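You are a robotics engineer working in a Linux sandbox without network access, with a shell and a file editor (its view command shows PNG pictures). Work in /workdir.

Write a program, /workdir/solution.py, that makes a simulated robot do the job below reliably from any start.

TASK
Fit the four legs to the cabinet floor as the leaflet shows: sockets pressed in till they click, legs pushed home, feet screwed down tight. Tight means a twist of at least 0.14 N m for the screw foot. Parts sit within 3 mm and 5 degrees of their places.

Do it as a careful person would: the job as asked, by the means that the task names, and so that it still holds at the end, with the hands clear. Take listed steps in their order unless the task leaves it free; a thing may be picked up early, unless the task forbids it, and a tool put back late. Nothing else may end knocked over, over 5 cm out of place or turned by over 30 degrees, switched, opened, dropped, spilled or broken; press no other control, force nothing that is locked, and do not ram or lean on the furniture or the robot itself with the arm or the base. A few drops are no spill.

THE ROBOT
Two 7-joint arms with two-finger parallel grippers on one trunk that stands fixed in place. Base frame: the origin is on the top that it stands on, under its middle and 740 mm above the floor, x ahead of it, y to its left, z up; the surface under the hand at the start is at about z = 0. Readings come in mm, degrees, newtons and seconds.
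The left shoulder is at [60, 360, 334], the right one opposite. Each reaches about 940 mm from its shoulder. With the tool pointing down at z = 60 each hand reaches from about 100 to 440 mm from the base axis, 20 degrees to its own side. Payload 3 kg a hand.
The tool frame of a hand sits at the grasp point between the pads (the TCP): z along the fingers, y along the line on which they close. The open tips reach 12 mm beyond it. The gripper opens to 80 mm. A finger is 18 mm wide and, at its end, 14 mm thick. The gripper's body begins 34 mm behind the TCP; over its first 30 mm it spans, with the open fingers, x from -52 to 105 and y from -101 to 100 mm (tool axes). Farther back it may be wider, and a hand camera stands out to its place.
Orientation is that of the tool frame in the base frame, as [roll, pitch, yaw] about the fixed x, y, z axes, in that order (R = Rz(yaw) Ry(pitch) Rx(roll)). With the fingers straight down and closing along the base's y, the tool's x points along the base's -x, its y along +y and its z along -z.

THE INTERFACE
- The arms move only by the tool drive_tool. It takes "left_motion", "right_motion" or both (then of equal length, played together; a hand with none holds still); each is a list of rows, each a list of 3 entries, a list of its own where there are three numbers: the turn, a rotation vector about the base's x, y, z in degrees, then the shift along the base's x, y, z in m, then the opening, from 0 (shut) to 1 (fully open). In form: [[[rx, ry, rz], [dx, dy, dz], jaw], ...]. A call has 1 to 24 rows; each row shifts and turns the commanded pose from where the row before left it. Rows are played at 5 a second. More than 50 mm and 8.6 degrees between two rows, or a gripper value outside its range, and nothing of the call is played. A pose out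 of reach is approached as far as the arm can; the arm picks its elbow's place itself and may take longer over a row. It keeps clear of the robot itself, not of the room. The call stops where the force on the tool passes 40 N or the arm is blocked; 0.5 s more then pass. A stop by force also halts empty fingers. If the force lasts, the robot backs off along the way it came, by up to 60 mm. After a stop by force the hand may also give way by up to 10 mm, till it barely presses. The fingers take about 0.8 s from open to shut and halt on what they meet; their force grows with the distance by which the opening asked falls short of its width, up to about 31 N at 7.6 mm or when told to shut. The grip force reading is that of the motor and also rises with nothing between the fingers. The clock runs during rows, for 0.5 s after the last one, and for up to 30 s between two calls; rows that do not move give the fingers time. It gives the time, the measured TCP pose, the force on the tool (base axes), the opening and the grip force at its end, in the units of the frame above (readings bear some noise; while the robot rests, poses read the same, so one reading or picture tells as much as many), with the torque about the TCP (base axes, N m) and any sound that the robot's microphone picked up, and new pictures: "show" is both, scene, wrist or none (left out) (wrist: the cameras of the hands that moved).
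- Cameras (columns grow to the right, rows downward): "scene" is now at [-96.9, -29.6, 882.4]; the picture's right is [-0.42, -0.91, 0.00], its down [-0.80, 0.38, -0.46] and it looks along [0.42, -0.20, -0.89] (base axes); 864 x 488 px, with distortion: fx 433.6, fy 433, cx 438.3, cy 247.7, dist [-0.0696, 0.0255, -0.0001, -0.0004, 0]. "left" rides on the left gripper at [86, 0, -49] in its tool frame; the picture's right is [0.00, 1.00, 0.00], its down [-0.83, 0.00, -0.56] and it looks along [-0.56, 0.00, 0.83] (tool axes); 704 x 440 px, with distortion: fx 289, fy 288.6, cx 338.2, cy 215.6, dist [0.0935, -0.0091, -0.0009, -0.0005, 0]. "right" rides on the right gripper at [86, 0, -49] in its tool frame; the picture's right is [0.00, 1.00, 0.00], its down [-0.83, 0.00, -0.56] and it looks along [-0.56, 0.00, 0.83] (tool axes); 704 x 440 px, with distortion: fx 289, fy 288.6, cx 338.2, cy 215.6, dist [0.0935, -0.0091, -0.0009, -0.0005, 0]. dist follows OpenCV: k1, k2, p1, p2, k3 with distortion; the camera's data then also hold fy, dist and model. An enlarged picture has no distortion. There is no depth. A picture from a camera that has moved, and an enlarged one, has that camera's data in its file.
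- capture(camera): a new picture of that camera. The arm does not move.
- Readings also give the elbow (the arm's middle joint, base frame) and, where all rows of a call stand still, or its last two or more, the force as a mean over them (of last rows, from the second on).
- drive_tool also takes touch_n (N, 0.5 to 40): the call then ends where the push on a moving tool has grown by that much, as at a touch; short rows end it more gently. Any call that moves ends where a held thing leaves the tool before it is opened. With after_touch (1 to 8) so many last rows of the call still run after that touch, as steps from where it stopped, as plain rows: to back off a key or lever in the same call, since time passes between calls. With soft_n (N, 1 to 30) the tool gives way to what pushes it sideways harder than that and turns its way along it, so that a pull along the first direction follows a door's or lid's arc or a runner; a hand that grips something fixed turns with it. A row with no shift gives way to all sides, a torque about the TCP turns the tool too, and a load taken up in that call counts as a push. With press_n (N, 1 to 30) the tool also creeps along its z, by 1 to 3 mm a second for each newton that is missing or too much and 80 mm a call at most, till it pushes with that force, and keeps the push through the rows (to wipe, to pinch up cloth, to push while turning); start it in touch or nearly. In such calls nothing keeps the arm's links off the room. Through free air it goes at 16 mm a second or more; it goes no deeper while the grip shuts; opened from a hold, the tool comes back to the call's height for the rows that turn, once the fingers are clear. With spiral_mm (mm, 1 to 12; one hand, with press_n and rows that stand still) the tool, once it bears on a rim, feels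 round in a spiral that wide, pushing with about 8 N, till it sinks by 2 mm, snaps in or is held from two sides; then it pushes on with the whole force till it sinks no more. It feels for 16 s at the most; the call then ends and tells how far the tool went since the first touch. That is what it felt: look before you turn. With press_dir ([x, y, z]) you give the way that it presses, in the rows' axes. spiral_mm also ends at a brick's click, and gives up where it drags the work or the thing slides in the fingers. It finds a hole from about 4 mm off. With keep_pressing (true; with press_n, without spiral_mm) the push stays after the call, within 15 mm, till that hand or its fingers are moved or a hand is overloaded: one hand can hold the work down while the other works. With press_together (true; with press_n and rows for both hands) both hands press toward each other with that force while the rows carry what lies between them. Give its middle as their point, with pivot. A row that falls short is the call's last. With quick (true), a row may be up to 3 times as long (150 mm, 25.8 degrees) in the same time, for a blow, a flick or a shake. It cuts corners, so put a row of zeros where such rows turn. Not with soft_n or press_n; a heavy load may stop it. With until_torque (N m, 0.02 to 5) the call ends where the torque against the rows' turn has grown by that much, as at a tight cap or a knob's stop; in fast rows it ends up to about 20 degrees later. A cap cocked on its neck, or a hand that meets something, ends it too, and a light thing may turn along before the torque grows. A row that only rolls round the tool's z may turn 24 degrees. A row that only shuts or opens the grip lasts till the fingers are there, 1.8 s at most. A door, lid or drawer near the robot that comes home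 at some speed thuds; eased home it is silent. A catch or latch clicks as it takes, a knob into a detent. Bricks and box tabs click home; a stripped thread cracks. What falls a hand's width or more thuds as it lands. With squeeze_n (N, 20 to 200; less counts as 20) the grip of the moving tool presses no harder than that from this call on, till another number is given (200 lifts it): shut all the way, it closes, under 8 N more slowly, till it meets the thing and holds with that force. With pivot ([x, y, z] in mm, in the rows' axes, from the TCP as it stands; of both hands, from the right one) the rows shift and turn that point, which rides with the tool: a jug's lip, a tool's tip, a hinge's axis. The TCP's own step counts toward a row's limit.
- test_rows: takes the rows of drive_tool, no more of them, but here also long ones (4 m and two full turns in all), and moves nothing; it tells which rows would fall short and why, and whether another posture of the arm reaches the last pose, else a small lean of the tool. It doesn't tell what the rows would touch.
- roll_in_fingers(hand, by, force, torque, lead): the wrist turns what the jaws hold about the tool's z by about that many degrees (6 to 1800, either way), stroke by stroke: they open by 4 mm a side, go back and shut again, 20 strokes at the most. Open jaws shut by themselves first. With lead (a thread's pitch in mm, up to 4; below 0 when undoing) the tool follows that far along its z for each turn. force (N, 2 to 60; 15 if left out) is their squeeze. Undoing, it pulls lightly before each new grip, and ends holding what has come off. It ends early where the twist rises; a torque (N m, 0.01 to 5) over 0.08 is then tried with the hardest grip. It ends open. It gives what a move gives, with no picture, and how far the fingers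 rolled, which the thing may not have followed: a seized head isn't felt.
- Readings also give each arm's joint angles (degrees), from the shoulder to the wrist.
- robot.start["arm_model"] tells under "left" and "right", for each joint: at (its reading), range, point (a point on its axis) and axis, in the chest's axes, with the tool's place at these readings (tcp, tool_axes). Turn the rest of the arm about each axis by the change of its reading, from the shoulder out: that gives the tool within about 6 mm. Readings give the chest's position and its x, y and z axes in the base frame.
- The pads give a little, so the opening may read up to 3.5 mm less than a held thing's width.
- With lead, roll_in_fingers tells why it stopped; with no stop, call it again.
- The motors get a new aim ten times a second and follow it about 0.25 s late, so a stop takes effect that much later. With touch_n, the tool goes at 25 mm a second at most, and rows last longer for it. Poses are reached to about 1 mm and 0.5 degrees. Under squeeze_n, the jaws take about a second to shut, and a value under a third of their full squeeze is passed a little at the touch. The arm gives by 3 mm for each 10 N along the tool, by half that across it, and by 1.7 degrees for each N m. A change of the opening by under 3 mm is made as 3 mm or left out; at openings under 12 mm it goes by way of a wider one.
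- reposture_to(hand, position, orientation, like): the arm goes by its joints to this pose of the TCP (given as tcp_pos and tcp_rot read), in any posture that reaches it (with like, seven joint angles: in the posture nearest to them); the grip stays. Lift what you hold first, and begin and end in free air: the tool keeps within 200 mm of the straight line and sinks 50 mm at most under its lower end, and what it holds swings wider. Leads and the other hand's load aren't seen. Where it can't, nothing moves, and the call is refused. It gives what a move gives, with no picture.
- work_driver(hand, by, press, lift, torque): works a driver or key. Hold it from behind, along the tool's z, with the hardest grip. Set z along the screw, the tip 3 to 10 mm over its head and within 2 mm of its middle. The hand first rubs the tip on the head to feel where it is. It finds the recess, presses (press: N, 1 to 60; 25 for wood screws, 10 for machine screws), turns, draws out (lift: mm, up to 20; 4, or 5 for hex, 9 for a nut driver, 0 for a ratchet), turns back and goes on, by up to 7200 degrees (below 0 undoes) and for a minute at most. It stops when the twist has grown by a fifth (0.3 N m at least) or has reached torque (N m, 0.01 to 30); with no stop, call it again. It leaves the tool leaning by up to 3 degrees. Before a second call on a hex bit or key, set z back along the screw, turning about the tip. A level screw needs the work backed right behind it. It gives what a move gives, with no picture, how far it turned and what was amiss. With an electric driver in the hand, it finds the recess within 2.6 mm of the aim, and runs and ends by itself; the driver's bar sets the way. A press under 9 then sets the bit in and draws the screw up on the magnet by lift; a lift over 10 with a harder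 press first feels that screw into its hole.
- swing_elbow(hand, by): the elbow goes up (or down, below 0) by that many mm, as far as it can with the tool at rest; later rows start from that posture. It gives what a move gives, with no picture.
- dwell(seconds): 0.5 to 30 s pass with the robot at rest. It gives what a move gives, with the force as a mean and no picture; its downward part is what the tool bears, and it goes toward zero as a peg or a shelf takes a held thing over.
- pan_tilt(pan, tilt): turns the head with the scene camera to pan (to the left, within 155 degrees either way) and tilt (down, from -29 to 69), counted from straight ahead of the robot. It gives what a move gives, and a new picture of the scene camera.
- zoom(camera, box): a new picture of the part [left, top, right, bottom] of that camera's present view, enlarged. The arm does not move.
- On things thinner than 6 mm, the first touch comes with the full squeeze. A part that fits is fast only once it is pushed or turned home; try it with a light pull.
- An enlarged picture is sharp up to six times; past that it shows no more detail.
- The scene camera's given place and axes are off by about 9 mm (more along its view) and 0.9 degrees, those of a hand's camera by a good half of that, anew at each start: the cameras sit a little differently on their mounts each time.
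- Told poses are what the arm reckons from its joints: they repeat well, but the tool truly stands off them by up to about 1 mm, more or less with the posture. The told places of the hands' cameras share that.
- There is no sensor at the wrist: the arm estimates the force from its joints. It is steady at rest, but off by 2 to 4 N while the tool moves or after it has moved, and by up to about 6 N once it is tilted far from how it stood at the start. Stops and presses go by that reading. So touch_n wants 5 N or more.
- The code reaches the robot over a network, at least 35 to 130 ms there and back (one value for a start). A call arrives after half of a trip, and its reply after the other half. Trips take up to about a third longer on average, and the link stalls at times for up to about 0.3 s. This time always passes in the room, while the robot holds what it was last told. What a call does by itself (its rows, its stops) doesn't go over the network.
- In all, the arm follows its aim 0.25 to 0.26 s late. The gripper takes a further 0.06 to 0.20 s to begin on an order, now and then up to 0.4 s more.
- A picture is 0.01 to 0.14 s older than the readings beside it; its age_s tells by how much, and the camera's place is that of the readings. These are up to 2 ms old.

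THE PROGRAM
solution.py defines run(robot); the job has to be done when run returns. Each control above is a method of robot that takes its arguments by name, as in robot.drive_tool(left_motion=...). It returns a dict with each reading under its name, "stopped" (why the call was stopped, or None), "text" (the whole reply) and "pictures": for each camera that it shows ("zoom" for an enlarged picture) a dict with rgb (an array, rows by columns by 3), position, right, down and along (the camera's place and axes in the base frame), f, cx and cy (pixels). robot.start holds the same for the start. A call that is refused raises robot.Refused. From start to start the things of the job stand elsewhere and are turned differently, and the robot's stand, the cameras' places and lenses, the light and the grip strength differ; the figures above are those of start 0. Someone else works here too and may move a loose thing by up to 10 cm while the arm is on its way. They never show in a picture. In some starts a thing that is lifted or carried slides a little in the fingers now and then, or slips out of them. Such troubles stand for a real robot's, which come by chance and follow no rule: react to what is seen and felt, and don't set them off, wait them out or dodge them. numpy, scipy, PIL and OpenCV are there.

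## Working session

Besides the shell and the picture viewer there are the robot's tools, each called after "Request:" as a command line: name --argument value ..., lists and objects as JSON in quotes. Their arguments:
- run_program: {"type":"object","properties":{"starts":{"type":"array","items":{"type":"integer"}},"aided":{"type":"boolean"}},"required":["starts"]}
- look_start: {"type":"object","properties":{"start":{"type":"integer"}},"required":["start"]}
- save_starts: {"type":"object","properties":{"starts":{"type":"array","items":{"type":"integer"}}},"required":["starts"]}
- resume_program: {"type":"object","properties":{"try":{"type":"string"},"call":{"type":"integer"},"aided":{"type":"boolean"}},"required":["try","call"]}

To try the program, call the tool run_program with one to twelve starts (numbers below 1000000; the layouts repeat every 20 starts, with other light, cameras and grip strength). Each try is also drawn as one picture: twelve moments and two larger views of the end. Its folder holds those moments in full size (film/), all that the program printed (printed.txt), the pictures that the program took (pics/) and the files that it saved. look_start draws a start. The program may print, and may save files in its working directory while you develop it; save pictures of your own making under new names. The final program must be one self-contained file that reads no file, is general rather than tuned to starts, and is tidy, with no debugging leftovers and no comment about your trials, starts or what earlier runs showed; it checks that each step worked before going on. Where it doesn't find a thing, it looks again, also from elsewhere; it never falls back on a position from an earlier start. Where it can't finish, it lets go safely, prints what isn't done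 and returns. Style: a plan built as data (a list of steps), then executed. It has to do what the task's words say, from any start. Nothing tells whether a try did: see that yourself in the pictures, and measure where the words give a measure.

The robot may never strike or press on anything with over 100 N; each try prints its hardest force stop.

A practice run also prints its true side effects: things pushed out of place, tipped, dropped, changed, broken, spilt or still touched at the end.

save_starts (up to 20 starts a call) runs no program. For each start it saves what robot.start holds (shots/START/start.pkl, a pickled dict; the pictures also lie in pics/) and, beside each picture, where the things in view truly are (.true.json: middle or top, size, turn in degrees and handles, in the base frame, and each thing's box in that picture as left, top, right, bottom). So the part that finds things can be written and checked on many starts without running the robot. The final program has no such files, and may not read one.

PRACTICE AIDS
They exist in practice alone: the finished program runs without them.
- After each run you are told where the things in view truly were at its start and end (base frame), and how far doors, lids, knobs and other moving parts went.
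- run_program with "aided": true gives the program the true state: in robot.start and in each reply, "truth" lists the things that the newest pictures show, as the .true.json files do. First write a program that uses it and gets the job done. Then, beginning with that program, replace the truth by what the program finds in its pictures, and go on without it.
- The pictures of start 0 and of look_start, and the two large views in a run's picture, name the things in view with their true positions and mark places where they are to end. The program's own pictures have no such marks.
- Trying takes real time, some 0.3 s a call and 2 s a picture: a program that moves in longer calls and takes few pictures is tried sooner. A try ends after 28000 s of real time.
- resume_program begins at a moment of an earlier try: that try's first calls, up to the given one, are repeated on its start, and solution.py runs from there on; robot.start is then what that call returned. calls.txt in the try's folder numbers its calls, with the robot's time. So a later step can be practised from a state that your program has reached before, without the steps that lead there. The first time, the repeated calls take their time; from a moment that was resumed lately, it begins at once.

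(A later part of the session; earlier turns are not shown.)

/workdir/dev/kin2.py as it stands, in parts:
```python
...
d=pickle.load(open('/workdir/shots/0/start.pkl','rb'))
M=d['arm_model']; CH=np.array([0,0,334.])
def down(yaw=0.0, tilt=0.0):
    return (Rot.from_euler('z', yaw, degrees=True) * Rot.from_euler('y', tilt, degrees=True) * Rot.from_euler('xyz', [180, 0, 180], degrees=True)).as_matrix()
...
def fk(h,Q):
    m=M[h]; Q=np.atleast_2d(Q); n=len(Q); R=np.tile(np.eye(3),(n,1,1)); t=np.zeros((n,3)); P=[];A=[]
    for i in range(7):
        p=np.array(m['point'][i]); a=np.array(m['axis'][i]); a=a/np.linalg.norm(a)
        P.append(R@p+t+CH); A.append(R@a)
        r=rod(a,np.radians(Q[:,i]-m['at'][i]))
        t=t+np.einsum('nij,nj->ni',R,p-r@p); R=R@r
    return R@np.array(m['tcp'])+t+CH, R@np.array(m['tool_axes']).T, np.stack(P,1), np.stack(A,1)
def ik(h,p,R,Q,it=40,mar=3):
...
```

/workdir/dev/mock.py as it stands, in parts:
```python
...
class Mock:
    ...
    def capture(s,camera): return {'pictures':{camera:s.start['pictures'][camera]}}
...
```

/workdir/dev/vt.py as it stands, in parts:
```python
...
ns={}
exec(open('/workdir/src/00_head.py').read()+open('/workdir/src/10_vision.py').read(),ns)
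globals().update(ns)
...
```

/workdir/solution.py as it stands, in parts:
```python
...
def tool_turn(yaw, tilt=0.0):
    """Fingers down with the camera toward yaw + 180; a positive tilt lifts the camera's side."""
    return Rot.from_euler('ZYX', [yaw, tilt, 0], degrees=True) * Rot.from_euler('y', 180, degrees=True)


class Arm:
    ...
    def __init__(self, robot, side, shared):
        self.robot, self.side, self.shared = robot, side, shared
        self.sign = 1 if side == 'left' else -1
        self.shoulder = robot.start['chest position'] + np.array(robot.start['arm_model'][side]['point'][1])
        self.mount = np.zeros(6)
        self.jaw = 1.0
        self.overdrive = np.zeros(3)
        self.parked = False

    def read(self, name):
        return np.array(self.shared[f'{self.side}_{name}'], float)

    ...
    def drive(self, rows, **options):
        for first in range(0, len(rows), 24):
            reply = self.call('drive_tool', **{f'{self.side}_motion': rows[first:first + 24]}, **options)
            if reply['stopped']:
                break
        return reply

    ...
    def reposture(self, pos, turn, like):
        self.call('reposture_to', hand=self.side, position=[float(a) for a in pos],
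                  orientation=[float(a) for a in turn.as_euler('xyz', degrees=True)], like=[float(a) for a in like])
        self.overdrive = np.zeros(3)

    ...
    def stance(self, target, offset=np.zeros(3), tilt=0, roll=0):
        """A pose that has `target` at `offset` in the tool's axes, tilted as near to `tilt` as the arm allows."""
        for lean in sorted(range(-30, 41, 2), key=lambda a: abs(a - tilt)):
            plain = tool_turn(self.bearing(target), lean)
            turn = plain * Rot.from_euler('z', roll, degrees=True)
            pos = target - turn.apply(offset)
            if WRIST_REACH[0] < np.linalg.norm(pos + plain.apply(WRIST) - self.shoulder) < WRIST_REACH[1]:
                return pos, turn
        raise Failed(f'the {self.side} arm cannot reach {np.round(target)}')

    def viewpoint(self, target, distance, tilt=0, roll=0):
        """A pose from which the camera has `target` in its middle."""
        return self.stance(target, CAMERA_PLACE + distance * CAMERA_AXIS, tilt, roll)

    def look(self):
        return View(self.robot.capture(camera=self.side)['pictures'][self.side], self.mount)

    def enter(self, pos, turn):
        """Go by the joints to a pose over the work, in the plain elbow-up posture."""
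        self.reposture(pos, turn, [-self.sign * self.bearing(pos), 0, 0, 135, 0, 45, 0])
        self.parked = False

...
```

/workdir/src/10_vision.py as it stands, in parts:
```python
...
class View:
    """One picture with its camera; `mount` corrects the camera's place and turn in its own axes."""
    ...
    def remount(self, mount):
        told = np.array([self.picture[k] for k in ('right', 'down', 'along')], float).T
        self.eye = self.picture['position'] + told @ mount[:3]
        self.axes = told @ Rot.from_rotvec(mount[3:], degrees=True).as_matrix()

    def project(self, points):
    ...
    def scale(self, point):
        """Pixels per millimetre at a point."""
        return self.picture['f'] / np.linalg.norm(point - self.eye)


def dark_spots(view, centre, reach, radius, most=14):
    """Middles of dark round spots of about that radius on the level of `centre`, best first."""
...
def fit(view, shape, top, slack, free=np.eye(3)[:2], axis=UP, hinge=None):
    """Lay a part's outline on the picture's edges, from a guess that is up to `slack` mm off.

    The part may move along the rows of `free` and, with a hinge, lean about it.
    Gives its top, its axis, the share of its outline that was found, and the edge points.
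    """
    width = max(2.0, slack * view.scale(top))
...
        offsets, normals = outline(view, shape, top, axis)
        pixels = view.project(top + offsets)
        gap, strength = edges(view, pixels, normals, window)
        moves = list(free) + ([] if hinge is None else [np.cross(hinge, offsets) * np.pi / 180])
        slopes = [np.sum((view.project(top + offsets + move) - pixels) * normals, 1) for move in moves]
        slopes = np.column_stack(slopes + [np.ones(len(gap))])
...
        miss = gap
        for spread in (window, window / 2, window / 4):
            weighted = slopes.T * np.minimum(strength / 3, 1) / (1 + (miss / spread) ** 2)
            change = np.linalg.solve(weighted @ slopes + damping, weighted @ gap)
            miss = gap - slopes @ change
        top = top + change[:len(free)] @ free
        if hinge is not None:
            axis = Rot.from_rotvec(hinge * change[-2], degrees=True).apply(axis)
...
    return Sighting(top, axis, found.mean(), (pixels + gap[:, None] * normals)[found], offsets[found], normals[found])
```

```bash
cd /workdir/src; cat > 00_head.py <<'E'
"""Fit four legs to a cabinet floor: press in the sockets, push the legs home, screw the feet tight.

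Lengths are in mm, angles in degrees, places in the robot's base frame.
"""
from collections import namedtuple
from itertools import permutations

import cv2
import numpy as np
from scipy.optimize import least_squares
from scipy.spatial.transform import Rotation as Rot

# ---------------------------------------------------------------- the kit
# shape: groups of (radius, height over the top) rings whose hull is an outline in a picture
# spot: (radius, height over the top) of the dark spot by which the part is first noticed
# stored, fitted, carried: heights over the cabinet floor of the top (of the TCP when carried)
# grip: depth of the fingertips under the top; entry: how deep it goes in without a push
Part = namedtuple('Part', 'name shape spot width length grip stored fitted carried entry push')
HOLE = Part('hole', [[(7.3, 0)]], (7.3, 0), 0, 0, 0, 0, 0, 0, 0, 0)
SOCKET = Part('socket', [[(26.5, -26), (26.5, -21), (20, 0)]], (25, -16), 40, 37, 18.5, 31, 26, 120, 3, 20)
LEG = Part('leg', [[(14, 0)], [(10.2, 0)]], (9.5, 0), 28, 75, 26, 68, 81, 157, 20, 18)
FOOT = Part('foot', [[(22.4, -13), (22.4, 0)]], (23, -6), 45, 32, 13, 20, 96, 155, 5, 0)
BENEATH = {'socket': HOLE, 'leg': SOCKET, 'foot': LEG}
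CORNERS = {'near left': (-70, 130), 'far left': (70, 130), 'near right': (-70, -130), 'far right': (70, -130)}
FLOOR_THICKNESS = 31.0                       # the cabinet floor together with the board under it
THREAD_PITCH, THREAD_LENGTH = 2.0, 12.5
TIGHT, AIMED_TWIST = 0.14, 0.28              # N m

# ---------------------------------------------------------------- the robot
UP = np.array([0.0, 0.0, 1.0])
TIP_REACH, FINGER_HALF_WIDTH = 12.0, 9.0
WRIST, WRIST_REACH = np.array([88.0, 0.0, -207.0]), (228.0, 695.0)
CAMERA_PLACE, CAMERA_AXIS = np.array([86.0, 0.0, -49.0]), np.array([-0.563, 0.0, 0.826])
PRESS_GIVE = 0.39                            # mm a newton by which a press leaves the aim beyond the tool
PARKING = {'left': ([350.0, 380.0, 360.0], 0, [-5, -50, 0, 157, 0, 73, -4]),
           'right': ([280.0, -640.0, 380.0], -45, [25, -60, -62, 142, -50, 88, 36])}
SIDE_GRIP = {'left': (-105, [45, 15, 0, 145, 115, 80, 15]), 'right': (100, [0, 25, -38, 152, 50, 92, 0])}

Sighting = namedtuple('Sighting', 'top axis share')


class Failed(Exception):
    """A step did not work."""


def unit(vector):
    return vector / (np.linalg.norm(vector) + 1e-12)


E
python3 - <<'E'
s=open('10_vision.py').read()
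s=s.replace("    return Sighting(top, axis, found.mean(), (pixels + gap[:, None] * normals)[found], offsets[found], normals[found])","    return Sighting(top, axis, found.mean())")
s=s.replace("Gives its top, its axis, the share of its outline that was found, and the edge points.","Gives its top, its axis and the share of its outline that was found.")
s+='''

def search(view, part, near, reach, least=0.62, most=14):
    """The tops of upright parts of one kind within `reach` of `near` and on its level, clearest first."""
    radius, height = part.spot
    guesses = [spot - height * UP for spot in dark_spots(view, near + height * UP, reach, radius, most)]
    tops = []
    for seen in sorted((fit(view, part.shape, guess, 0.4 * radius) for guess in guesses), key=lambda s: -s.share):
        if seen.share >= least and all(np.linalg.norm(seen.top - top) > radius for top in tops):
            tops.append(seen.top)
    return tops


def hole_pattern(spots, tolerance):
    """The four holes of the cabinet floor, by corner, if at least three of the spots make up their pattern."""
    plan = np.array(list(CORNERS.values())) @ [1, 1j]
    seen = np.array([spot[0] + 1j * spot[1] for spot in spots])
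    best, best_score = None, 2.0
    for (a, b), (i, j) in ((ab, ij) for ab in permutations(range(len(seen)), 2) for ij in ((0, 3), (1, 2))):
        spin = (seen[b] - seen[a]) / (plan[j] - plan[i])
        if abs(abs(spin) - 1) < 0.05 and spin.real > 0:
            holes = seen[a] + spin * (plan - plan[i])
            gaps = np.abs(holes[:, None] - seen).min(1)
            score = np.sum((1 - gaps / tolerance / 2)[gaps < tolerance])
            if score > best_score:
                best, best_score = holes, score
    return best is not None and {name: np.array([h.real, h.imag, spots[0][2]]) for name, h in zip(CORNERS, best)}


def solve_mount(sightings, holes):
    """The camera's true seat on the hand, and the holes, from (view, corner, pixel) sightings."""
    names = list(holes)
    guess = np.array([holes[name] for name in names])

    def unpack(x):
        return dict(zip(names, guess + np.column_stack([x[6:].reshape(4, 2), np.zeros(4)])))

    def misses(x):
        places, rows = unpack(x), [x[:3] / 6, x[3:6] / 0.5, x[6:] / 50]
        for view, name, pixel in sightings:
            view.remount(x[:6])
            rows.append((view.project(places[name]) - pixel) / np.hypot(0.3, 0.4 * view.scale(places[name])))
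        return np.concatenate(rows)

    x = least_squares(misses, np.zeros(14), loss='soft_l1').x
    return x[:6], unpack(x), np.sqrt(np.mean(misses(x)[14:] ** 2))


'''
open('10_vision.py','w').write(s)
E
cat > 20_arm.py <<'E'
# ---------------------------------------------------------------- moving

def tool_turn(yaw, tilt=0.0):
    """Fingers down with the camera toward yaw + 180; a positive tilt lifts the camera's side."""
    return Rot.from_euler('ZYX', [yaw, tilt, 0], degrees=True) * Rot.from_euler('y', 180, degrees=True)


def tip_depth(turn):
    """How far the lowest corner of the fingertips lies under the TCP."""
    axes = turn.as_matrix()
    return -TIP_REACH * axes[2, 2] + FINGER_HALF_WIDTH * abs(axes[2, 0])


class Arm:
    """One arm and its camera; `readings` holds the newest readings of both arms."""

    def __init__(self, robot, side, readings):
        self.robot, self.side, self.readings = robot, side, readings
        self.sign = 1 if side == 'left' else -1
        self.shoulder = robot.start['chest position'] + np.array(robot.start['arm_model'][side]['point'][1])
        self.mount = np.zeros(6)
        self.jaw = 1.0
        self.overdrive = np.zeros(3)
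        self.parked = False

    def read(self, name):
        return np.array(self.readings[f'{self.side}_{name}'], float)

    @property
    def pos(self):
        return self.read('tcp_pos')

    @property
    def turn(self):
        return Rot.from_euler('xyz', self.read('tcp_rot'), degrees=True)

    def call(self, control, **arguments):
        reply = getattr(self.robot, control)(**arguments)
        self.readings.update(reply)
        return reply

    def row(self, turn=(0, 0, 0), shift=(0, 0, 0)):
        return [[float(a) for a in turn], [float(a) / 1000 for a in shift], self.jaw]

    def drive(self, rows, **options):
        for first in range(0, len(rows), 24):
            reply = self.call('drive_tool', **{f'{self.side}_motion': rows[first:first + 24]}, **options)
            if reply['stopped']:
                break
        return reply

    def rows_to(self, pos, turn=None, step=45.0):
        shift = pos - self.pos - self.overdrive
        self.overdrive = np.zeros(3)
        swing = np.zeros(3) if turn is None else (turn * self.turn.inv()).as_rotvec(degrees=True)
        count = int(np.ceil(max(np.linalg.norm(shift) / step, np.linalg.norm(swing) / 8.4, 1)))
        return [self.row(swing / count, shift / count)] * count

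    def move(self, pos, turn=None, step=45.0, within=8.0):
        """Go straight to a pose at `step` mm a row, and correct till the TCP is `within` so many mm of it."""
        for _ in range(3):
            reply = self.drive(self.rows_to(pos, turn, step) + [self.row()])
            if reply['stopped']:
                raise Failed(f"the {self.side} arm was stopped: {reply['stopped']}")
            if np.linalg.norm(self.pos - pos) < within:
                return
        if np.linalg.norm(self.pos - pos) > 8.0:
            raise Failed(f'the {self.side} arm does not reach {np.round(pos)}')

    def rise(self, height):
        if self.pos[2] < height - 5:
            self.move(np.array([*self.pos[:2], height]), step=35.0)

    def touch_down(self, height):
        """Sink to that height, or till something is felt."""
        rows = self.rows_to(np.array([*self.pos[:2], height]), step=3.0)
        return bool(self.drive(rows, touch_n=6)['stopped'])

    def press(self, force, rows, **options):
        self.overdrive = -PRESS_GIVE * force * UP
        return self.drive(rows, press_n=force, press_dir=[0, 0, -1], **options)

    def set_jaws(self, opening):
        self.jaw = opening / 80
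        self.drive([self.row()])

    def grips(self, part):
        return -3.5 < self.read('width') - part.width < 2.0

    def reposture(self, pos, turn, like):
        try:
            self.call('reposture_to', hand=self.side, position=[float(a) for a in pos], like=[float(a) for a in like],
                      orientation=[float(a) for a in turn.as_euler('xyz', degrees=True)])
        except self.robot.Refused as refusal:
            raise Failed(f'the {self.side} arm finds no way to {np.round(pos)}: {refusal}')
        self.overdrive, self.parked = np.zeros(3), False

    def enter(self, pos, turn):
        """Go by the joints to a pose over the work, in the plain elbow-up posture."""
        roll = (turn * tool_turn(self.bearing(pos)).inv()).as_euler('ZYX', degrees=True)[0]
        self.reposture(pos, turn, [-self.sign * self.bearing(pos), 0, 0, 135, 0, 45, self.sign * roll])

    def park(self):
        if not self.parked:
            pos, yaw, like = PARKING[self.side]
            self.reposture(np.array(pos), tool_turn(yaw), like)
            self.parked = True

    def bearing(self, point):
        return np.degrees(np.arctan2(*(point - self.shoulder)[1::-1]))

    def stance(self, target, offset=np.zeros(3), tilt=0, roll=0):
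        """The tilt nearest to `tilt`, and the pose, in which the arm has `target` at `offset` in the tool's axes."""
        for lean in sorted(range(-30, 41, 2), key=lambda a: abs(a - tilt)):
            plain = tool_turn(self.bearing(target), lean)
            turn = plain * Rot.from_euler('z', roll, degrees=True)
            pos = target - turn.apply(offset)
            if WRIST_REACH[0] < np.linalg.norm(pos + plain.apply(WRIST) - self.shoulder) < WRIST_REACH[1]:
                return lean, pos, turn
        raise Failed(f'the {self.side} arm cannot reach {np.round(target)}')

    def viewpoint(self, target, distance, tilt=0, roll=0):
        """A pose from which the camera has `target` in its middle."""
        return self.stance(target, CAMERA_PLACE + distance * CAMERA_AXIS, tilt, roll)[1:]

    def look(self):
        return View(self.robot.capture(camera=self.side)['pictures'][self.side], self.mount)


E
cat > 30_job.py <<'E'
# ---------------------------------------------------------------- the work

Hold = namedtuple('Hold', 'part top axis tilt origin')   # top and axis are in the tool's axes


class Job:
    """The steps of the plan, and what has been found out so far."""

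    def __init__(self, robot):
        self.robot = robot
        readings = dict(robot.start)
        self.arms = {side: Arm(robot, side, readings) for side in ('left', 'right')}
        self.holes = {}
        self.stock = {}
        self.held = None

    def other(self, arm):
        return self.arms['right' if arm.side == 'left' else 'left']

    def level(self, height):
        return np.mean([hole[2] for hole in self.holes.values()]) + height

    def top_at(self, corner, part):
        return self.holes[corner] + part.fitted * UP

    def clear(self, arm):
        if not arm.parked:
            arm.rise(self.level(175))
            arm.park()

    def take_turn(self, side):
        arm = self.arms[side]
        self.clear(self.other(arm))
        return arm

    def travel(self, arm, pos, turn):
        """Bring an empty hand over the parts' heads to a pose."""
        high = self.level(175)
        arm.rise(high)
        arm.enter(np.array([*pos[:2], max(pos[2], high)]), turn)
        if pos[2] < high:
            arm.move(pos, turn)

    # ------------------------------------------------------------ finding things

    def clear_view(self):
        for arm in self.arms.values():
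            arm.rise(PARKING[arm.side][0][2])
            arm.park()

    def find_floor(self):
        pan, tilt = self.robot.start['head pan, tilt']
        for more_pan, more_tilt in ((0, 0), (-25, -10), (30, -10), (0, -30)):
            reply = self.robot.pan_tilt(pan=pan + more_pan, tilt=tilt + more_tilt) if more_tilt else \
                self.robot.capture(camera='scene')
            view = View(reply['pictures']['scene'])
            middle = view.eye + view.axes[:, 2] * (FLOOR_THICKNESS - view.eye[2]) / view.axes[2, 2]
            self.holes = hole_pattern(search(view, HOLE, middle, 500, least=0.7, most=60), 8.0)
            if self.holes:
                return
        raise Failed('the cabinet floor is not in sight')

    def feel_floor(self, arm):
        """Touch the floor's middle with shut fingers, for its height."""
        middle = np.mean(list(self.holes.values()), 0)
        arm.jaw = 0.0
        arm.move(*arm.stance(middle + (TIP_REACH + 12) * UP)[1:])
        if not arm.touch_down(middle[2]):
            raise Failed('the cabinet floor is not felt where it was seen')
        height = arm.pos[2] - tip_depth(arm.turn)
        self.holes = {name: np.array([*hole[:2], height]) for name, hole in self.holes.items()}
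        arm.jaw = 1.0

    def calibrate(self, side, first, second):
        """Find how the hand's camera sits, from views of the holes with the hand turned several ways."""
        arm = self.take_turn(side)
        middle = np.mean(list(self.holes.values()), 0)
        self.travel(arm, *arm.viewpoint(middle, 330, tilt=20))
        views = [arm.look()]
        self.holes = hole_pattern(search(views[0], HOLE, middle, 200), 8.0) or self.holes
        self.feel_floor(arm)
        for corner, roll in ((first, -80), (first, 0), (second, 0), (second, 100), (first, 100)):
            arm.move(*arm.viewpoint(self.holes[corner], 180, roll=roll * arm.sign))
            views.append(arm.look())
        sightings = []
        for view in views:
            view.remount(np.zeros(6))
            for name, hole in self.holes.items():
                if unit(view.eye - hole)[2] > 0.53:
                    sightings += [(view, name, view.project(top)) for top in search(view, HOLE, hole, 25, 0.8)[:1]]
        mount, holes, scatter = solve_mount(sightings, self.holes)
        LOG('mount', side, mount, scatter, len(sightings), holes)
        if len({id(view) for view, _, _ in sightings}) < 5 or scatter > 1.0:
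            raise Failed(f'the {side} camera does not see the holes well')
        arm.mount, self.holes = mount, holes

    def survey(self, arm, part):
        """Look over the tray at this arm's end of the floor, and from elsewhere, till a loose part of that kind is seen."""
        across = unit(self.holes['far left'] - self.holes['near left'])
        along = arm.sign * np.cross(UP, across)
        middle = np.mean(list(self.holes.values()), 0)
        for out, ahead in ((300, 0), (300, 70), (380, -30), (200, 0)):
            spot = middle + out * along + ahead * across
            self.travel(arm, *arm.viewpoint(spot, 310, tilt=20))
            view = arm.look()
            for kind in (SOCKET, LEG, FOOT):
                self.stock[arm.side, kind.name] = search(view, kind, spot + kind.stored * UP, 190)
            LOG('stock', self.stock)
            if self.stock[arm.side, part.name]:
                return
        raise Failed(f'no loose {part.name} is in sight')

    def sight(self, arm, part, near, reach=12, least=0.62):
        view = arm.look()
        seen = fit(view, part.shape, near, 3.0)
        LOG('sight', part.name, near, seen.top, seen.share)
        tops = [seen.top] if seen.share > 0.8 else search(view, part, near, reach, least)
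        return view, tops[0] if tops else None

    # ------------------------------------------------------------ fitting the parts

    def pick(self, arm, part):
        if not self.stock.get((arm.side, part.name)):
            self.survey(arm, part)
        stock = self.stock[arm.side, part.name]
        stock.sort(key=lambda top: -np.linalg.norm(top - arm.shoulder))
        near = stock.pop()
        tilt, _, turn = arm.stance(near + (TIP_REACH - part.grip) * UP)
        self.travel(arm, near - turn.apply(CAMERA_PLACE + 160 * CAMERA_AXIS), turn)
        _, top = self.sight(arm, part, near, reach=40)
        if top is None:
            stock.clear()
            raise Failed(f'the {part.name} is no longer where it was')
        arm.jaw = (part.width + 24) / 80
        pos = top + (tip_depth(turn) - part.grip) * UP
        if tilt:
            arm.move(pos + 30 * UP, turn)
        arm.move(pos, turn, step=22.0, within=1.5)
        arm.set_jaws(0)
        back = arm.turn.inv()
        self.held = Hold(part, back.apply(top - arm.pos) * [1, 0, 1], unit(back.apply(UP) * [1, 0, 1]), tilt, top)
        LOG('held', self.held)
        if arm.grips(part):
            arm.rise(self.level(part.carried))
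        if not arm.grips(part):
            self.held = None
            stock.clear()
            raise Failed(f'the {part.name} is not in the fingers')

    def insert(self, arm, corner):
        part, tilt = self.held.part, self.held.tilt
        below = BENEATH[part.name]
        seat = self.top_at(corner, below)
        turn = tool_turn(arm.bearing(seat), tilt)
        pointing = turn.apply(UP)
        arm.move(seat + pointing * (part.carried - below.fitted) / pointing[2], turn)
        view, mouth = self.sight(arm, below, seat)
        HELD(arm, view, self.held)
        if not arm.grips(part):
            self.held = None
            raise Failed(f'the {part.name} slipped out of the fingers')
        if mouth is None:
            raise Failed(f'the {corner} {below.name} is not seen')
        self.holes[corner] = mouth - below.fitted * UP
        tip = turn.apply(self.held.top - part.length * self.held.axis)
        meeting = mouth - tip
        arm.move(meeting + 5 * UP, turn, step=30.0, within=0.7)
        arm.touch_down(meeting[2] - part.entry - 8)
        LOG('touch', part.name, corner, 'depth', meeting[2] - arm.pos[2], 'off', arm.pos - meeting)
        if meeting[2] - arm.pos[2] < part.entry - 1.5:
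            arm.press(max(part.push, 10), [arm.row()] * 3, spiral_mm=4)
            LOG('spiral', meeting[2] - arm.pos[2], arm.pos - meeting)
        if part.push:
            arm.press(part.push, [arm.row()] * 5)
        LOG('pressed', meeting[2] - arm.pos[2], arm.pos - meeting)
        arm.set_jaws(part.width + 14)
        self.held = None

    def height_over_seat(self, arm, part, corner):
        """Look at a fitted part: how far its top is over where it has to end, or None if it is not there."""
        top = self.top_at(corner, part)
        pos, turn = arm.viewpoint(top, 170)
        arm.rise(top[2] + 45)
        arm.move(pos, turn)
        view = arm.look()
        seen = max((fit(view, part.shape, top + rise * UP, 3.0, free=np.eye(3)) for rise in (0, 6, 12)), key=lambda s: s.share)
        LOG('height', part.name, corner, seen.top - top, seen.share)
        return seen.top[2] - top[2]

    def fit_part(self, side, part, corner):
        arm = self.take_turn(side)
        self.pick(arm, part)
        self.insert(arm, corner)
        if part is not FOOT:
            self.height_over_seat(arm, part, corner)

    # ------------------------------------------------------------ screwing

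    def run_down(self, side, corner):
        """Spin a foot down its thread in long strokes, pressing so that the leg does not turn along."""
        arm = self.take_turn(side)
        seated = self.top_at(corner, FOOT) + (TIP_REACH - FOOT.grip) * UP
        left = THREAD_LENGTH
        start = arm.bearing(seated) + 132 - 48 * arm.sign
        arm.jaw = (FOOT.width + 14) / 80
        arm.move(seated + left * UP, tool_turn(arm.bearing(seated)), within=1.5)
        yaw = arm.bearing(seated)
        for _ in range(int(np.ceil(left / THREAD_PITCH * 360 / 264 + 0.3))):
            count = int(np.ceil((start - yaw) / 24 - 1e-6))
            arm.jaw = (FOOT.width + 14) / 80
            pos = seated + left * UP
            arm.drive([arm.row()] + arm.rows_to(pos) + [arm.row(turn=UP * (start - yaw) / count)] * count)
            if np.linalg.norm(arm.pos - pos) > 1.5:
                arm.move(pos)
            arm.jaw = 0.0
            arm.press(15, [arm.row()] * 2 + [arm.row(turn=-24 * UP)] * 11)
            if not arm.grips(FOOT):
                raise Failed(f'the {corner} foot is not in the fingers')
            yaw = start - 264
            left = max(0.0, left - THREAD_PITCH * 264 / 360)
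        arm.set_jaws(FOOT.width + 14)
        count = int(np.ceil((arm.bearing(seated) - yaw) / 24))
        arm.drive(arm.rows_to(seated + 35 * UP) + [arm.row(turn=UP * (arm.bearing(seated) - yaw) / count)] * count)
        self.height_over_seat(arm, FOOT, corner)

    def tighten(self, side, corner):
        """One hand holds the leg from the side while the other twists the foot tight from above."""
        holder = self.arms[side]
        screwer = self.other(holder)
        heading, like = SIDE_GRIP[side]
        level_turn = tool_turn(heading + 180, 84)
        ahead = unit(level_turn.apply(UP) * [1, 1, 0])
        top = self.top_at(corner, FOOT)
        waist = self.holes[corner] + 57 * UP
        self.clear(screwer)
        holder.rise(self.level(175))
        holder.reposture(waist - 65 * ahead + 120 * UP, level_turn, like)
        holder.jaw = (LEG.width + 20) / 80
        holder.move(waist - 55 * ahead + 15 * UP, level_turn, step=30.0)
        _, seen = self.sight(holder, FOOT, top, least=0.5)
        if seen is not None:
            waist = waist + seen - top
        holder.move(waist - 30 * ahead, level_turn, step=15.0, within=1.0)
        holder.move(waist - ahead, level_turn, step=10.0, within=1.5)
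        holder.set_jaws(0)
        if not holder.grips(LEG):
            raise Failed(f'the {corner} leg is not in the fingers')

        turn = tool_turn(heading + 180 + 17.5 + 27.5 * holder.sign, -20)
        pointing = turn.apply(UP)
        screwer.enter(top - 110 * pointing, turn)
        _, seen = self.sight(screwer, FOOT, top, least=0.5)
        pos = (top if seen is None else seen) + UP
        screwer.jaw = (FOOT.width + 16) / 80
        screwer.move(pos - 30 * pointing, turn)
        for _ in range(8):
            screwer.move(pos, turn, step=15.0, within=1.2)

            def twist():
                return (screwer.read('torque')[2] - holder.read('torque')[2]) / 2

            screwer.set_jaws(0)
            rest = twist()
            if not screwer.grips(FOOT):
                raise Failed(f'the {corner} foot is not in the fingers')
            for _ in range(10):
                screwer.drive([screwer.row(turn=-3.5 * UP)])
                LOG('twist', twist() - rest)
                if twist() - rest > AIMED_TWIST:
                    break
            loaded = twist()
            screwer.set_jaws(FOOT.width + 16)
            LOG('released', loaded - rest, loaded - twist())
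            if loaded - rest > AIMED_TWIST and loaded - twist() > 1.4 * TIGHT:
                break
        else:
            raise Failed(f'the {corner} foot does not get tight')
        screwer.move(pos - 100 * pointing)
        holder.set_jaws(LEG.width + 20)
        holder.move(waist - 55 * ahead, step=20.0)

    def finish(self):
        for arm in self.arms.values():
            self.clear(arm)


def make_plan():
    reach = {'left': ('near left', 'near right'), 'right': ('far left', 'far right')}
    plan = [('clear_view',), ('find_floor',)]
    plan += [('calibrate', side, *reach[side]) for side in ('right', 'left')]
    for part, sides in ((SOCKET, ('left', 'right')), (LEG, ('right', 'left')), (FOOT, ('left', 'right'))):
        for side in sides:
            for corner in reach[side]:
                plan.append(('fit_part', side, part, corner))
                if part is FOOT:
                    plan.append(('run_down', side, corner))
    plan += [('tighten', corner.split()[1], corner) for corner in CORNERS]
    return plan + [('finish',)]


def run(robot):
    job = Job(robot)
    for action, *arguments in make_plan():
        LOG('STEP', action, *[getattr(a, 'name', a) for a in arguments])
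        getattr(job, action)(*arguments)
E
cat > ../dev/hook.py <<'E'


# ================= dev hooks
np.set_printoptions(suppress=True, precision=1, linewidth=250)
_LOG = None; _R = None
def LOG(*a):
    print('#', *[round(float(x), 2) if isinstance(x, (float, np.floating)) else x for x in a], file=_LOG, flush=True)
def HELD(arm, view, hold):
    LOG('HELD', hold.part.name, 'expected centre', arm.pos + arm.turn.apply(hold.top - hold.axis * hold.part.length / 2))
    import pickle
    with open('held.pkl', 'ab') as f: pickle.dump(dict(n=_R.n, side=arm.side, mount=arm.mount, pos=arm.pos, R=arm.turn.as_matrix(), part=hold.part.name, top=hold.top, axis=hold.axis, truth=_R.truth), f)
class _Robot:
    def __init__(s, robot): s.r = robot; s.start = robot.start; s.Refused = robot.Refused; s.n = 0; s.last = robot.start; s.truth = []
    def __getattr__(s, name):
        def f(**k):
            s.n += 1
            try: r = getattr(s.r, name)(**k)
            except s.Refused as e:
                print(s.n, name, 'REFUSED', e, file=_LOG, flush=True); raise
            h = k.get('hand') or ('left' if 'left_motion' in k else 'right' if 'right_motion' in k else k.get('camera'))
            ex = [l for l in r.get('text', '').split('\n') if not l.startswith(('left_', 'right_', 't:', 'chest', 'head pan', 'left joints allow', 'right joints allow', 'taken'))]
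            if name == 'capture':
                s.truth = [t for t in r.get('truth', []) if t['name'] in ('cabinet leg', 'leg socket', 'screw foot')]
                p = np.array(s.last[h + '_tcp_pos']) if h != 'scene' else np.zeros(3)
                T = sorted(s.truth, key=lambda t: np.hypot(*(np.array(t['centre']) - p)[:2]))[:3]
                print(s.n, 'capture', h, *[f"{t['name'].split()[-1]} {t['centre']} y{t.get('yaw')} t{t.get('tilt')};" for t in T if np.hypot(*(np.array(t['centre']) - p)[:2]) < 85], file=_LOG, flush=True)
            elif h in ('left', 'right') and h + '_tcp_pos' in r:
                s.last = r
                o = {a: b for a, b in k.items() if a in ('touch_n', 'press_n', 'spiral_mm')}
                print(s.n, name[:5], h[0].upper(), len(k.get(h + '_motion', [])), o or '', 't', r['t'], r[h + '_tcp_pos'], r[h + '_tcp_rot'], 'F', r[h + '_force'], 'Tz', r[h + '_torque'][2], 'w', r[h + '_width'], 'q', np.round(r[h + '_joint angles']).astype(int), *[e[:150] for e in ex], file=_LOG, flush=True)
            else: print(s.n, name, file=_LOG, flush=True)
            return r
        return f
_run = run
def run(robot):
    global _LOG, _R
    _LOG = open('log.txt', 'w'); _R = _Robot(robot)
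    _run(_R)
E
cat > ../dev/build.sh <<'E'
#!/bin/bash
cd /workdir; cat src/00_head.py src/10_vision.py src/20_arm.py src/30_job.py dev/hook.py $1 > solution.py; python3 -m py_compile solution.py && wc -l solution.py
E
chmod +x ../dev/build.sh; ../dev/build.sh; cd ../dev; python3 -c "
from kin2 import *
np.set_printoptions(suppress=True,precision=0,linewidth=200)
Q,e=ik('right',np.array([280,-640,380.]),down(-45),np.array([25,-60,-62,142,-50,88,36.])+np.random.default_rng(0).normal(0,15,(300,7))); Q=Q[e<1]
for t in (15,25,35):
    q=Q[np.argmin(abs(Q[:,0]-t))]; print(q,fk('right',q)[2][0,3:5])
for h,az,ts,like in (('left',-105,((251,-96),(301,-96),(391,-96),(441,-96)),[45,15,0,145,115,80,15]),('right',100,((251,-356),(301,-356),(391,-356),(441,-356)),[0,25,-38,152,50,92,0])):
  for t in ts:
    R=down(az+180,84); a=R[:,2]*[1,1,0]; q=np.array([like],float); out=[]
    for b,u in ((65,120),(55,15),(0,0)):
        q,e=ik(h,np.array([*t,88.])-b*a+[0,0,u],R,q); out.append(f'{q[0]} {e[0]:.0f}')
    print(h,t,*out)
"
```

```text
683 solution.py
[ 15. -62. -49. 142. -42.  89.  33.] [[-170. -485.  529.]
 [ 194. -621.  587.]]
[ 25. -73. -51. 141. -49.  99.  40.] [[-173. -540.  476.]
 [ 192. -633.  587.]]
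[ 34. -84. -51. 140. -55. 109.  47.] [[-158. -588.  418.]
 [ 192. -643.  587.]]
left (251, -96) [ 43.   2.  -3. 158. 112.  76.  18.] 0 [ 43.  25.  -2. 150. 115.  83.   5.] 0 [ 47.  29.   2. 144. 122.  80.   5.] 0
left (301, -96) [ 40.   7.  -5. 151. 107.  78.  21.] 0 [ 40.  27.  -5. 144. 110.  83.   9.] 0 [ 44.  32.  -1. 139. 117.  80.   9.] 0
left (391, -96) [ 37.  16.  -9. 138. 100.  81.  26.] 0 [ 37.  33.  -8. 131. 104.  84.  17.] 0 [ 40.  37.  -4. 127. 110.  80.  16.] 0
left (441, -96) [ 35.  21. -10. 130.  98.  83.  30.] 0 [ 35.  37.  -9. 123. 101.  85.  21.] 0 [ 38.  40.  -5. 120. 107.  81.  21.] 0
right (251, -356) [ -1.   9. -47. 151.  34. 107.   7.] 0 [ -2.  34. -39. 146.  44. 103. -11.] 0 [  2.  34. -35. 152.  51.  98. -12.] 0
right (301, -356) [ -0.  14. -43. 145.  41. 109.   8.] 0 [ -2.  35. -36. 140.  48. 105.  -6.] 0 [  2.  34. -33. 146.  54. 101.  -7.] 0
right (391, -356) [ -1.  23. -37. 132.  50. 114.  13.] 0 [ -3.  39. -31. 128.  55. 110.   3.] 0 [  2.  38. -29. 134.  60. 105.   2.] 0
right (441, -356) [ -1.  27. -34. 124.  55. 116.  16.] 0 [ -3.  42. -29. 120.  59. 112.   7.] 0 [  1.  41. -27. 126.  63. 107.   6.] 0
```

```bash
cd /workdir && ls && ls dev src runs && cat src/00_head.py && cat src/10_vision.py
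```

```text
__pycache__
dev
pics
runs
shots
solution.py
src
start0
dev:
base.py
build.sh
cal.py
cam.py
d1.py
e1.py
e2.py
e3.py
e4.py
e5.py
e6.py
e7.py
hook.py
kin.py
kin2.py
last.sh
mock.py
mont.py
search.py
vt.py

runs:
002_start1
003_start0
004_start0
005_start0
006_start0
007_start0
008_start0
009_start0
010_start0
011_start0
012_start0
013_start1
013_start2
013_start3
013_start4
014_start1
014_start2
014_start3
014_start4
014_start5
014_start7

src:
00_head.py
10_vision.py
20_arm.py
30_job.py
"""Fit four legs to a cabinet floor: press in the sockets, push the legs home, screw the feet tight.

Lengths are in mm, angles in degrees, places in the robot's base frame.
"""
from collections import namedtuple
from itertools import permutations

import cv2
import numpy as np
from scipy.optimize import least_squares
from scipy.spatial.transform import Rotation as Rot

# ---------------------------------------------------------------- the kit
# shape: groups of (radius, height over the top) rings whose hull is an outline in a picture
# spot: (radius, height over the top) of the dark spot by which the part is first noticed
# stored, fitted, carried: heights over the cabinet floor of the top (of the TCP when carried)
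# grip: depth of the fingertips under the top; entry: how deep it goes in without a push
Part = namedtuple('Part', 'name shape spot width length grip stored fitted carried entry push')
HOLE = Part('hole', [[(7.3, 0)]], (7.3, 0), 0, 0, 0, 0, 0, 0, 0, 0)
SOCKET = Part('socket', [[(26.5, -26), (26.5, -21), (20, 0)]], (25, -16), 40, 37, 18.5, 31, 26, 120, 3, 20)
LEG = Part('leg', [[(14, 0)], [(10.2, 0)]], (9.5, 0), 28, 75, 26, 68, 81, 157, 20, 18)
FOOT = Part('foot', [[(22.4, -13), (22.4, 0)]], (23, -6), 45, 32, 13, 20, 96, 155, 5, 0)
BENEATH = {'socket': HOLE, 'leg': SOCKET, 'foot': LEG}
CORNERS = {'near left': (-70, 130), 'far left': (70, 130), 'near right': (-70, -130), 'far right': (70, -130)}
FLOOR_THICKNESS = 31.0                       # the cabinet floor together with the board under it
THREAD_PITCH, THREAD_LENGTH = 2.0, 12.5
TIGHT, AIMED_TWIST = 0.14, 0.28              # N m

# ---------------------------------------------------------------- the robot
UP = np.array([0.0, 0.0, 1.0])
TIP_REACH, FINGER_HALF_WIDTH = 12.0, 9.0
WRIST, WRIST_REACH = np.array([88.0, 0.0, -207.0]), (228.0, 695.0)
CAMERA_PLACE, CAMERA_AXIS = np.array([86.0, 0.0, -49.0]), np.array([-0.563, 0.0, 0.826])
PRESS_GIVE = 0.39                            # mm a newton by which a press leaves the aim beyond the tool
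PARKING = {'left': ([350.0, 380.0, 360.0], 0, [-5, -50, 0, 157, 0, 73, -4]),
           'right': ([280.0, -640.0, 380.0], -45, [25, -60, -62, 142, -50, 88, 36])}
SIDE_GRIP = {'left': (-105, [45, 15, 0, 145, 115, 80, 15]), 'right': (100, [0, 25, -38, 152, 50, 92, 0])}

Sighting = namedtuple('Sighting', 'top axis share')


class Failed(Exception):
    """A step did not work."""


def unit(vector):
    return vector / (np.linalg.norm(vector) + 1e-12)


# ---------------------------------------------------------------- seeing

class View:
    """One picture with its camera; `mount` corrects the camera's place and turn in its own axes."""

    def __init__(self, picture, mount=np.zeros(6)):
        self.picture = picture
        self.rgb = picture['rgb'].astype(np.float32)
        self.remount(mount)

    def remount(self, mount):
        told = np.array([self.picture[k] for k in ('right', 'down', 'along')], float).T
        self.eye = self.picture['position'] + told @ mount[:3]
        self.axes = told @ Rot.from_rotvec(mount[3:], degrees=True).as_matrix()

    def project(self, points):
        p, c = self.picture, (points - self.eye) @ self.axes
        depth = np.maximum(c[..., 2], 1.0)
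        x, y = np.clip(c[..., 0] / depth, -1.8, 1.8), np.clip(c[..., 1] / depth, -1.8, 1.8)
        k1, k2, p1, p2, k3 = p['dist']
        r2 = x * x + y * y
        gain = 1 + r2 * (k1 + r2 * (k2 + r2 * k3))
        u = x * gain + 2 * p1 * x * y + p2 * (r2 + 2 * x * x)
        v = y * gain + p1 * (r2 + 2 * y * y) + 2 * p2 * x * y
        return np.stack([p['f'] * u + p['cx'], p['fy'] * v + p['cy']], -1)

    def sample(self, pixels):
        """Colours at a 2-D array of pixel places, NaN outside the picture."""
        return cv2.remap(self.rgb, pixels.astype(np.float32), None, cv2.INTER_LINEAR,
                         borderMode=cv2.BORDER_CONSTANT, borderValue=(np.nan,) * 3)

    def scale(self, point):
        """Pixels per millimetre at a point."""
        return self.picture['f'] / np.linalg.norm(point - self.eye)


def dark_spots(view, centre, reach, radius, most=14):
    """Middles of dark round spots of about that radius on the level of `centre`, best first."""
    step = radius / 5
    ticks = np.arange(-reach - 2 * radius, reach + 2 * radius, step)
    grid = centre + np.stack([*np.meshgrid(ticks, ticks), np.zeros((len(ticks),) * 2)], -1)
    light = cv2.GaussianBlur(np.log(view.sample(view.project(grid))[..., 0] + 20), (3, 3), 0)

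    def ring(cells, count):
        return np.array([np.roll(light, (round(cells * np.sin(a)), round(cells * np.cos(a))), (0, 1))
                         for a in np.arange(count) * 2 * np.pi / count])

    score = np.nan_to_num(np.sort(ring(7, 12), 0)[3:9].mean(0) - np.maximum(ring(3, 8).mean(0), light))
    score[np.linalg.norm(grid - centre, axis=-1) > reach] = 0
    peaks = (score > 0.2) & (score == cv2.dilate(score, np.ones((9, 9))))
    return list(grid[peaks][np.argsort(-score[peaks])[:most]])


def outline(view, shape, top, axis):
    """Points of a round part's outline (as offsets from `top`) and their outward normals in the picture."""
    u = unit(np.cross(axis, [0.6, 0.8, 0.0]))
    angles = np.arange(48)[:, None] * np.pi / 24
    circle = np.cos(angles) * u + np.sin(angles) * np.cross(axis, u)
    offsets, normals = [], []
    for rings in shape:
        points = np.concatenate([radius * circle + height * axis for radius, height in rings])
        pixels = view.project(top + points)
        hull = cv2.convexHull(pixels.astype(np.float32), returnPoints=False).ravel()
        for a, b in zip(hull, np.roll(hull, 1)):
            if abs(rings[a // 48][0] - rings[b // 48][0]) > 3:
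                continue
            along = pixels[b] - pixels[a]
            normal = unit(np.array([along[1], -along[0]]))
            normal *= np.sign(normal @ (pixels[a] - pixels.mean(0)))
            count = max(1, int(np.linalg.norm(points[b] - points[a]) / 3))
            for share in (np.arange(count) + 0.5) / count:
                offsets.append(points[a] + share * (points[b] - points[a]))
                normals.append(normal)
    return np.array(offsets), np.array(normals)


def edges(view, pixels, normals, width):
    """For each pixel, the distance along its normal to the clearest edge, and that edge's strength."""
    ticks = np.arange(-width - 2, width + 2.1, 0.5)
    colours = view.sample(pixels[:, None] + ticks[:, None] * normals[:, None])
    slope = np.nan_to_num(np.linalg.norm(colours[:, 6:] - colours[:, :-6], axis=-1))
    before, middle, after = slope[:, :-2], slope[:, 1:-1], slope[:, 2:]
    strength = middle * (middle >= np.maximum(before, after)) / np.sqrt(np.nan_to_num(colours[:, 4:-4].mean(-1)) + 20)
    ticks = ticks[4:-4]
    gap = ticks + np.clip((after - before) / np.maximum(2 * middle - before - after, 1e-3), -1, 1) / 4
    best = np.arange(len(pixels)), (strength * (1 - 0.4 * (ticks / width) ** 2)).argmax(1)
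    return gap[best], strength[best]


def fit(view, shape, top, slack, free=np.eye(3)[:2], axis=UP, hinge=None):
    """Lay a part's outline on the picture's edges, from a guess that is up to `slack` mm off.

    The part may move along the rows of `free` and, with a hinge, lean about it.
    Gives its top, its axis and the share of its outline that was found.
    """
    width = max(2.0, slack * view.scale(top))
    for window in np.maximum(2.5, width * np.array([1, 0.7, 0.45, 0.3, 0.15, 0])):
        offsets, normals = outline(view, shape, top, axis)
        pixels = view.project(top + offsets)
        gap, strength = edges(view, pixels, normals, window)
        moves = list(free) + ([] if hinge is None else [np.cross(hinge, offsets) * np.pi / 180])
        slopes = [np.sum((view.project(top + offsets + move) - pixels) * normals, 1) for move in moves]
        slopes = np.column_stack(slopes + [np.ones(len(gap))])
        damping = np.diag([0.05] * len(moves) + [5.0])
        miss = gap
        for spread in (window, window / 2, window / 4):
            weighted = slopes.T * np.minimum(strength / 3, 1) / (1 + (miss / spread) ** 2)
            change = np.linalg.solve(weighted @ slopes + damping, weighted @ gap)
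            miss = gap - slopes @ change
        top = top + change[:len(free)] @ free
        if hinge is not None:
            axis = Rot.from_rotvec(hinge * change[-2], degrees=True).apply(axis)
    found = (np.abs(miss) < 1.0) & (strength > 1.5)
    return Sighting(top, axis, found.mean())


def search(view, part, near, reach, least=0.62, most=14):
    """The tops of upright parts of one kind within `reach` of `near` and on its level, clearest first."""
    radius, height = part.spot
    guesses = [spot - height * UP for spot in dark_spots(view, near + height * UP, reach, radius, most)]
    tops = []
    for seen in sorted((fit(view, part.shape, guess, 0.4 * radius) for guess in guesses), key=lambda s: -s.share):
        if seen.share >= least and all(np.linalg.norm(seen.top - top) > radius for top in tops):
            tops.append(seen.top)
    return tops


def hole_pattern(spots, tolerance):
    """The four holes of the cabinet floor, by corner, if at least three of the spots make up their pattern."""
    plan = np.array(list(CORNERS.values())) @ [1, 1j]
    seen = np.array([spot[0] + 1j * spot[1] for spot in spots])
    best, best_score = None, 2.0
    for (a, b), (i, j) in ((ab, ij) for ab in permutations(range(len(seen)), 2) for ij in ((0, 3), (1, 2))):
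        spin = (seen[b] - seen[a]) / (plan[j] - plan[i])
        if abs(abs(spin) - 1) < 0.05 and spin.real > 0:
            holes = seen[a] + spin * (plan - plan[i])
            gaps = np.abs(holes[:, None] - seen).min(1)
            score = np.sum((1 - gaps / tolerance / 2)[gaps < tolerance])
            if score > best_score:
                best, best_score = holes, score
    return best is not None and {name: np.array([h.real, h.imag, spots[0][2]]) for name, h in zip(CORNERS, best)}


def solve_mount(sightings, holes):
    """The camera's true seat on the hand, and the holes, from (view, corner, pixel) sightings."""
    names = list(holes)
    guess = np.array([holes[name] for name in names])

    def unpack(x):
        return dict(zip(names, guess + np.column_stack([x[6:].reshape(4, 2), np.zeros(4)])))

    def misses(x):
        places, rows = unpack(x), [x[:3] / 6, x[3:6] / 0.5, x[6:] / 50]
        for view, name, pixel in sightings:
            view.remount(x[:6])
            rows.append((view.project(places[name]) - pixel) / np.hypot(0.3, 0.4 * view.scale(places[name])))
        return np.concatenate(rows)

    x = least_squares(misses, np.zeros(14), loss='soft_l1').x
    return x[:6], unpack(x), np.sqrt(np.mean(misses(x)[14:] ** 2))
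```

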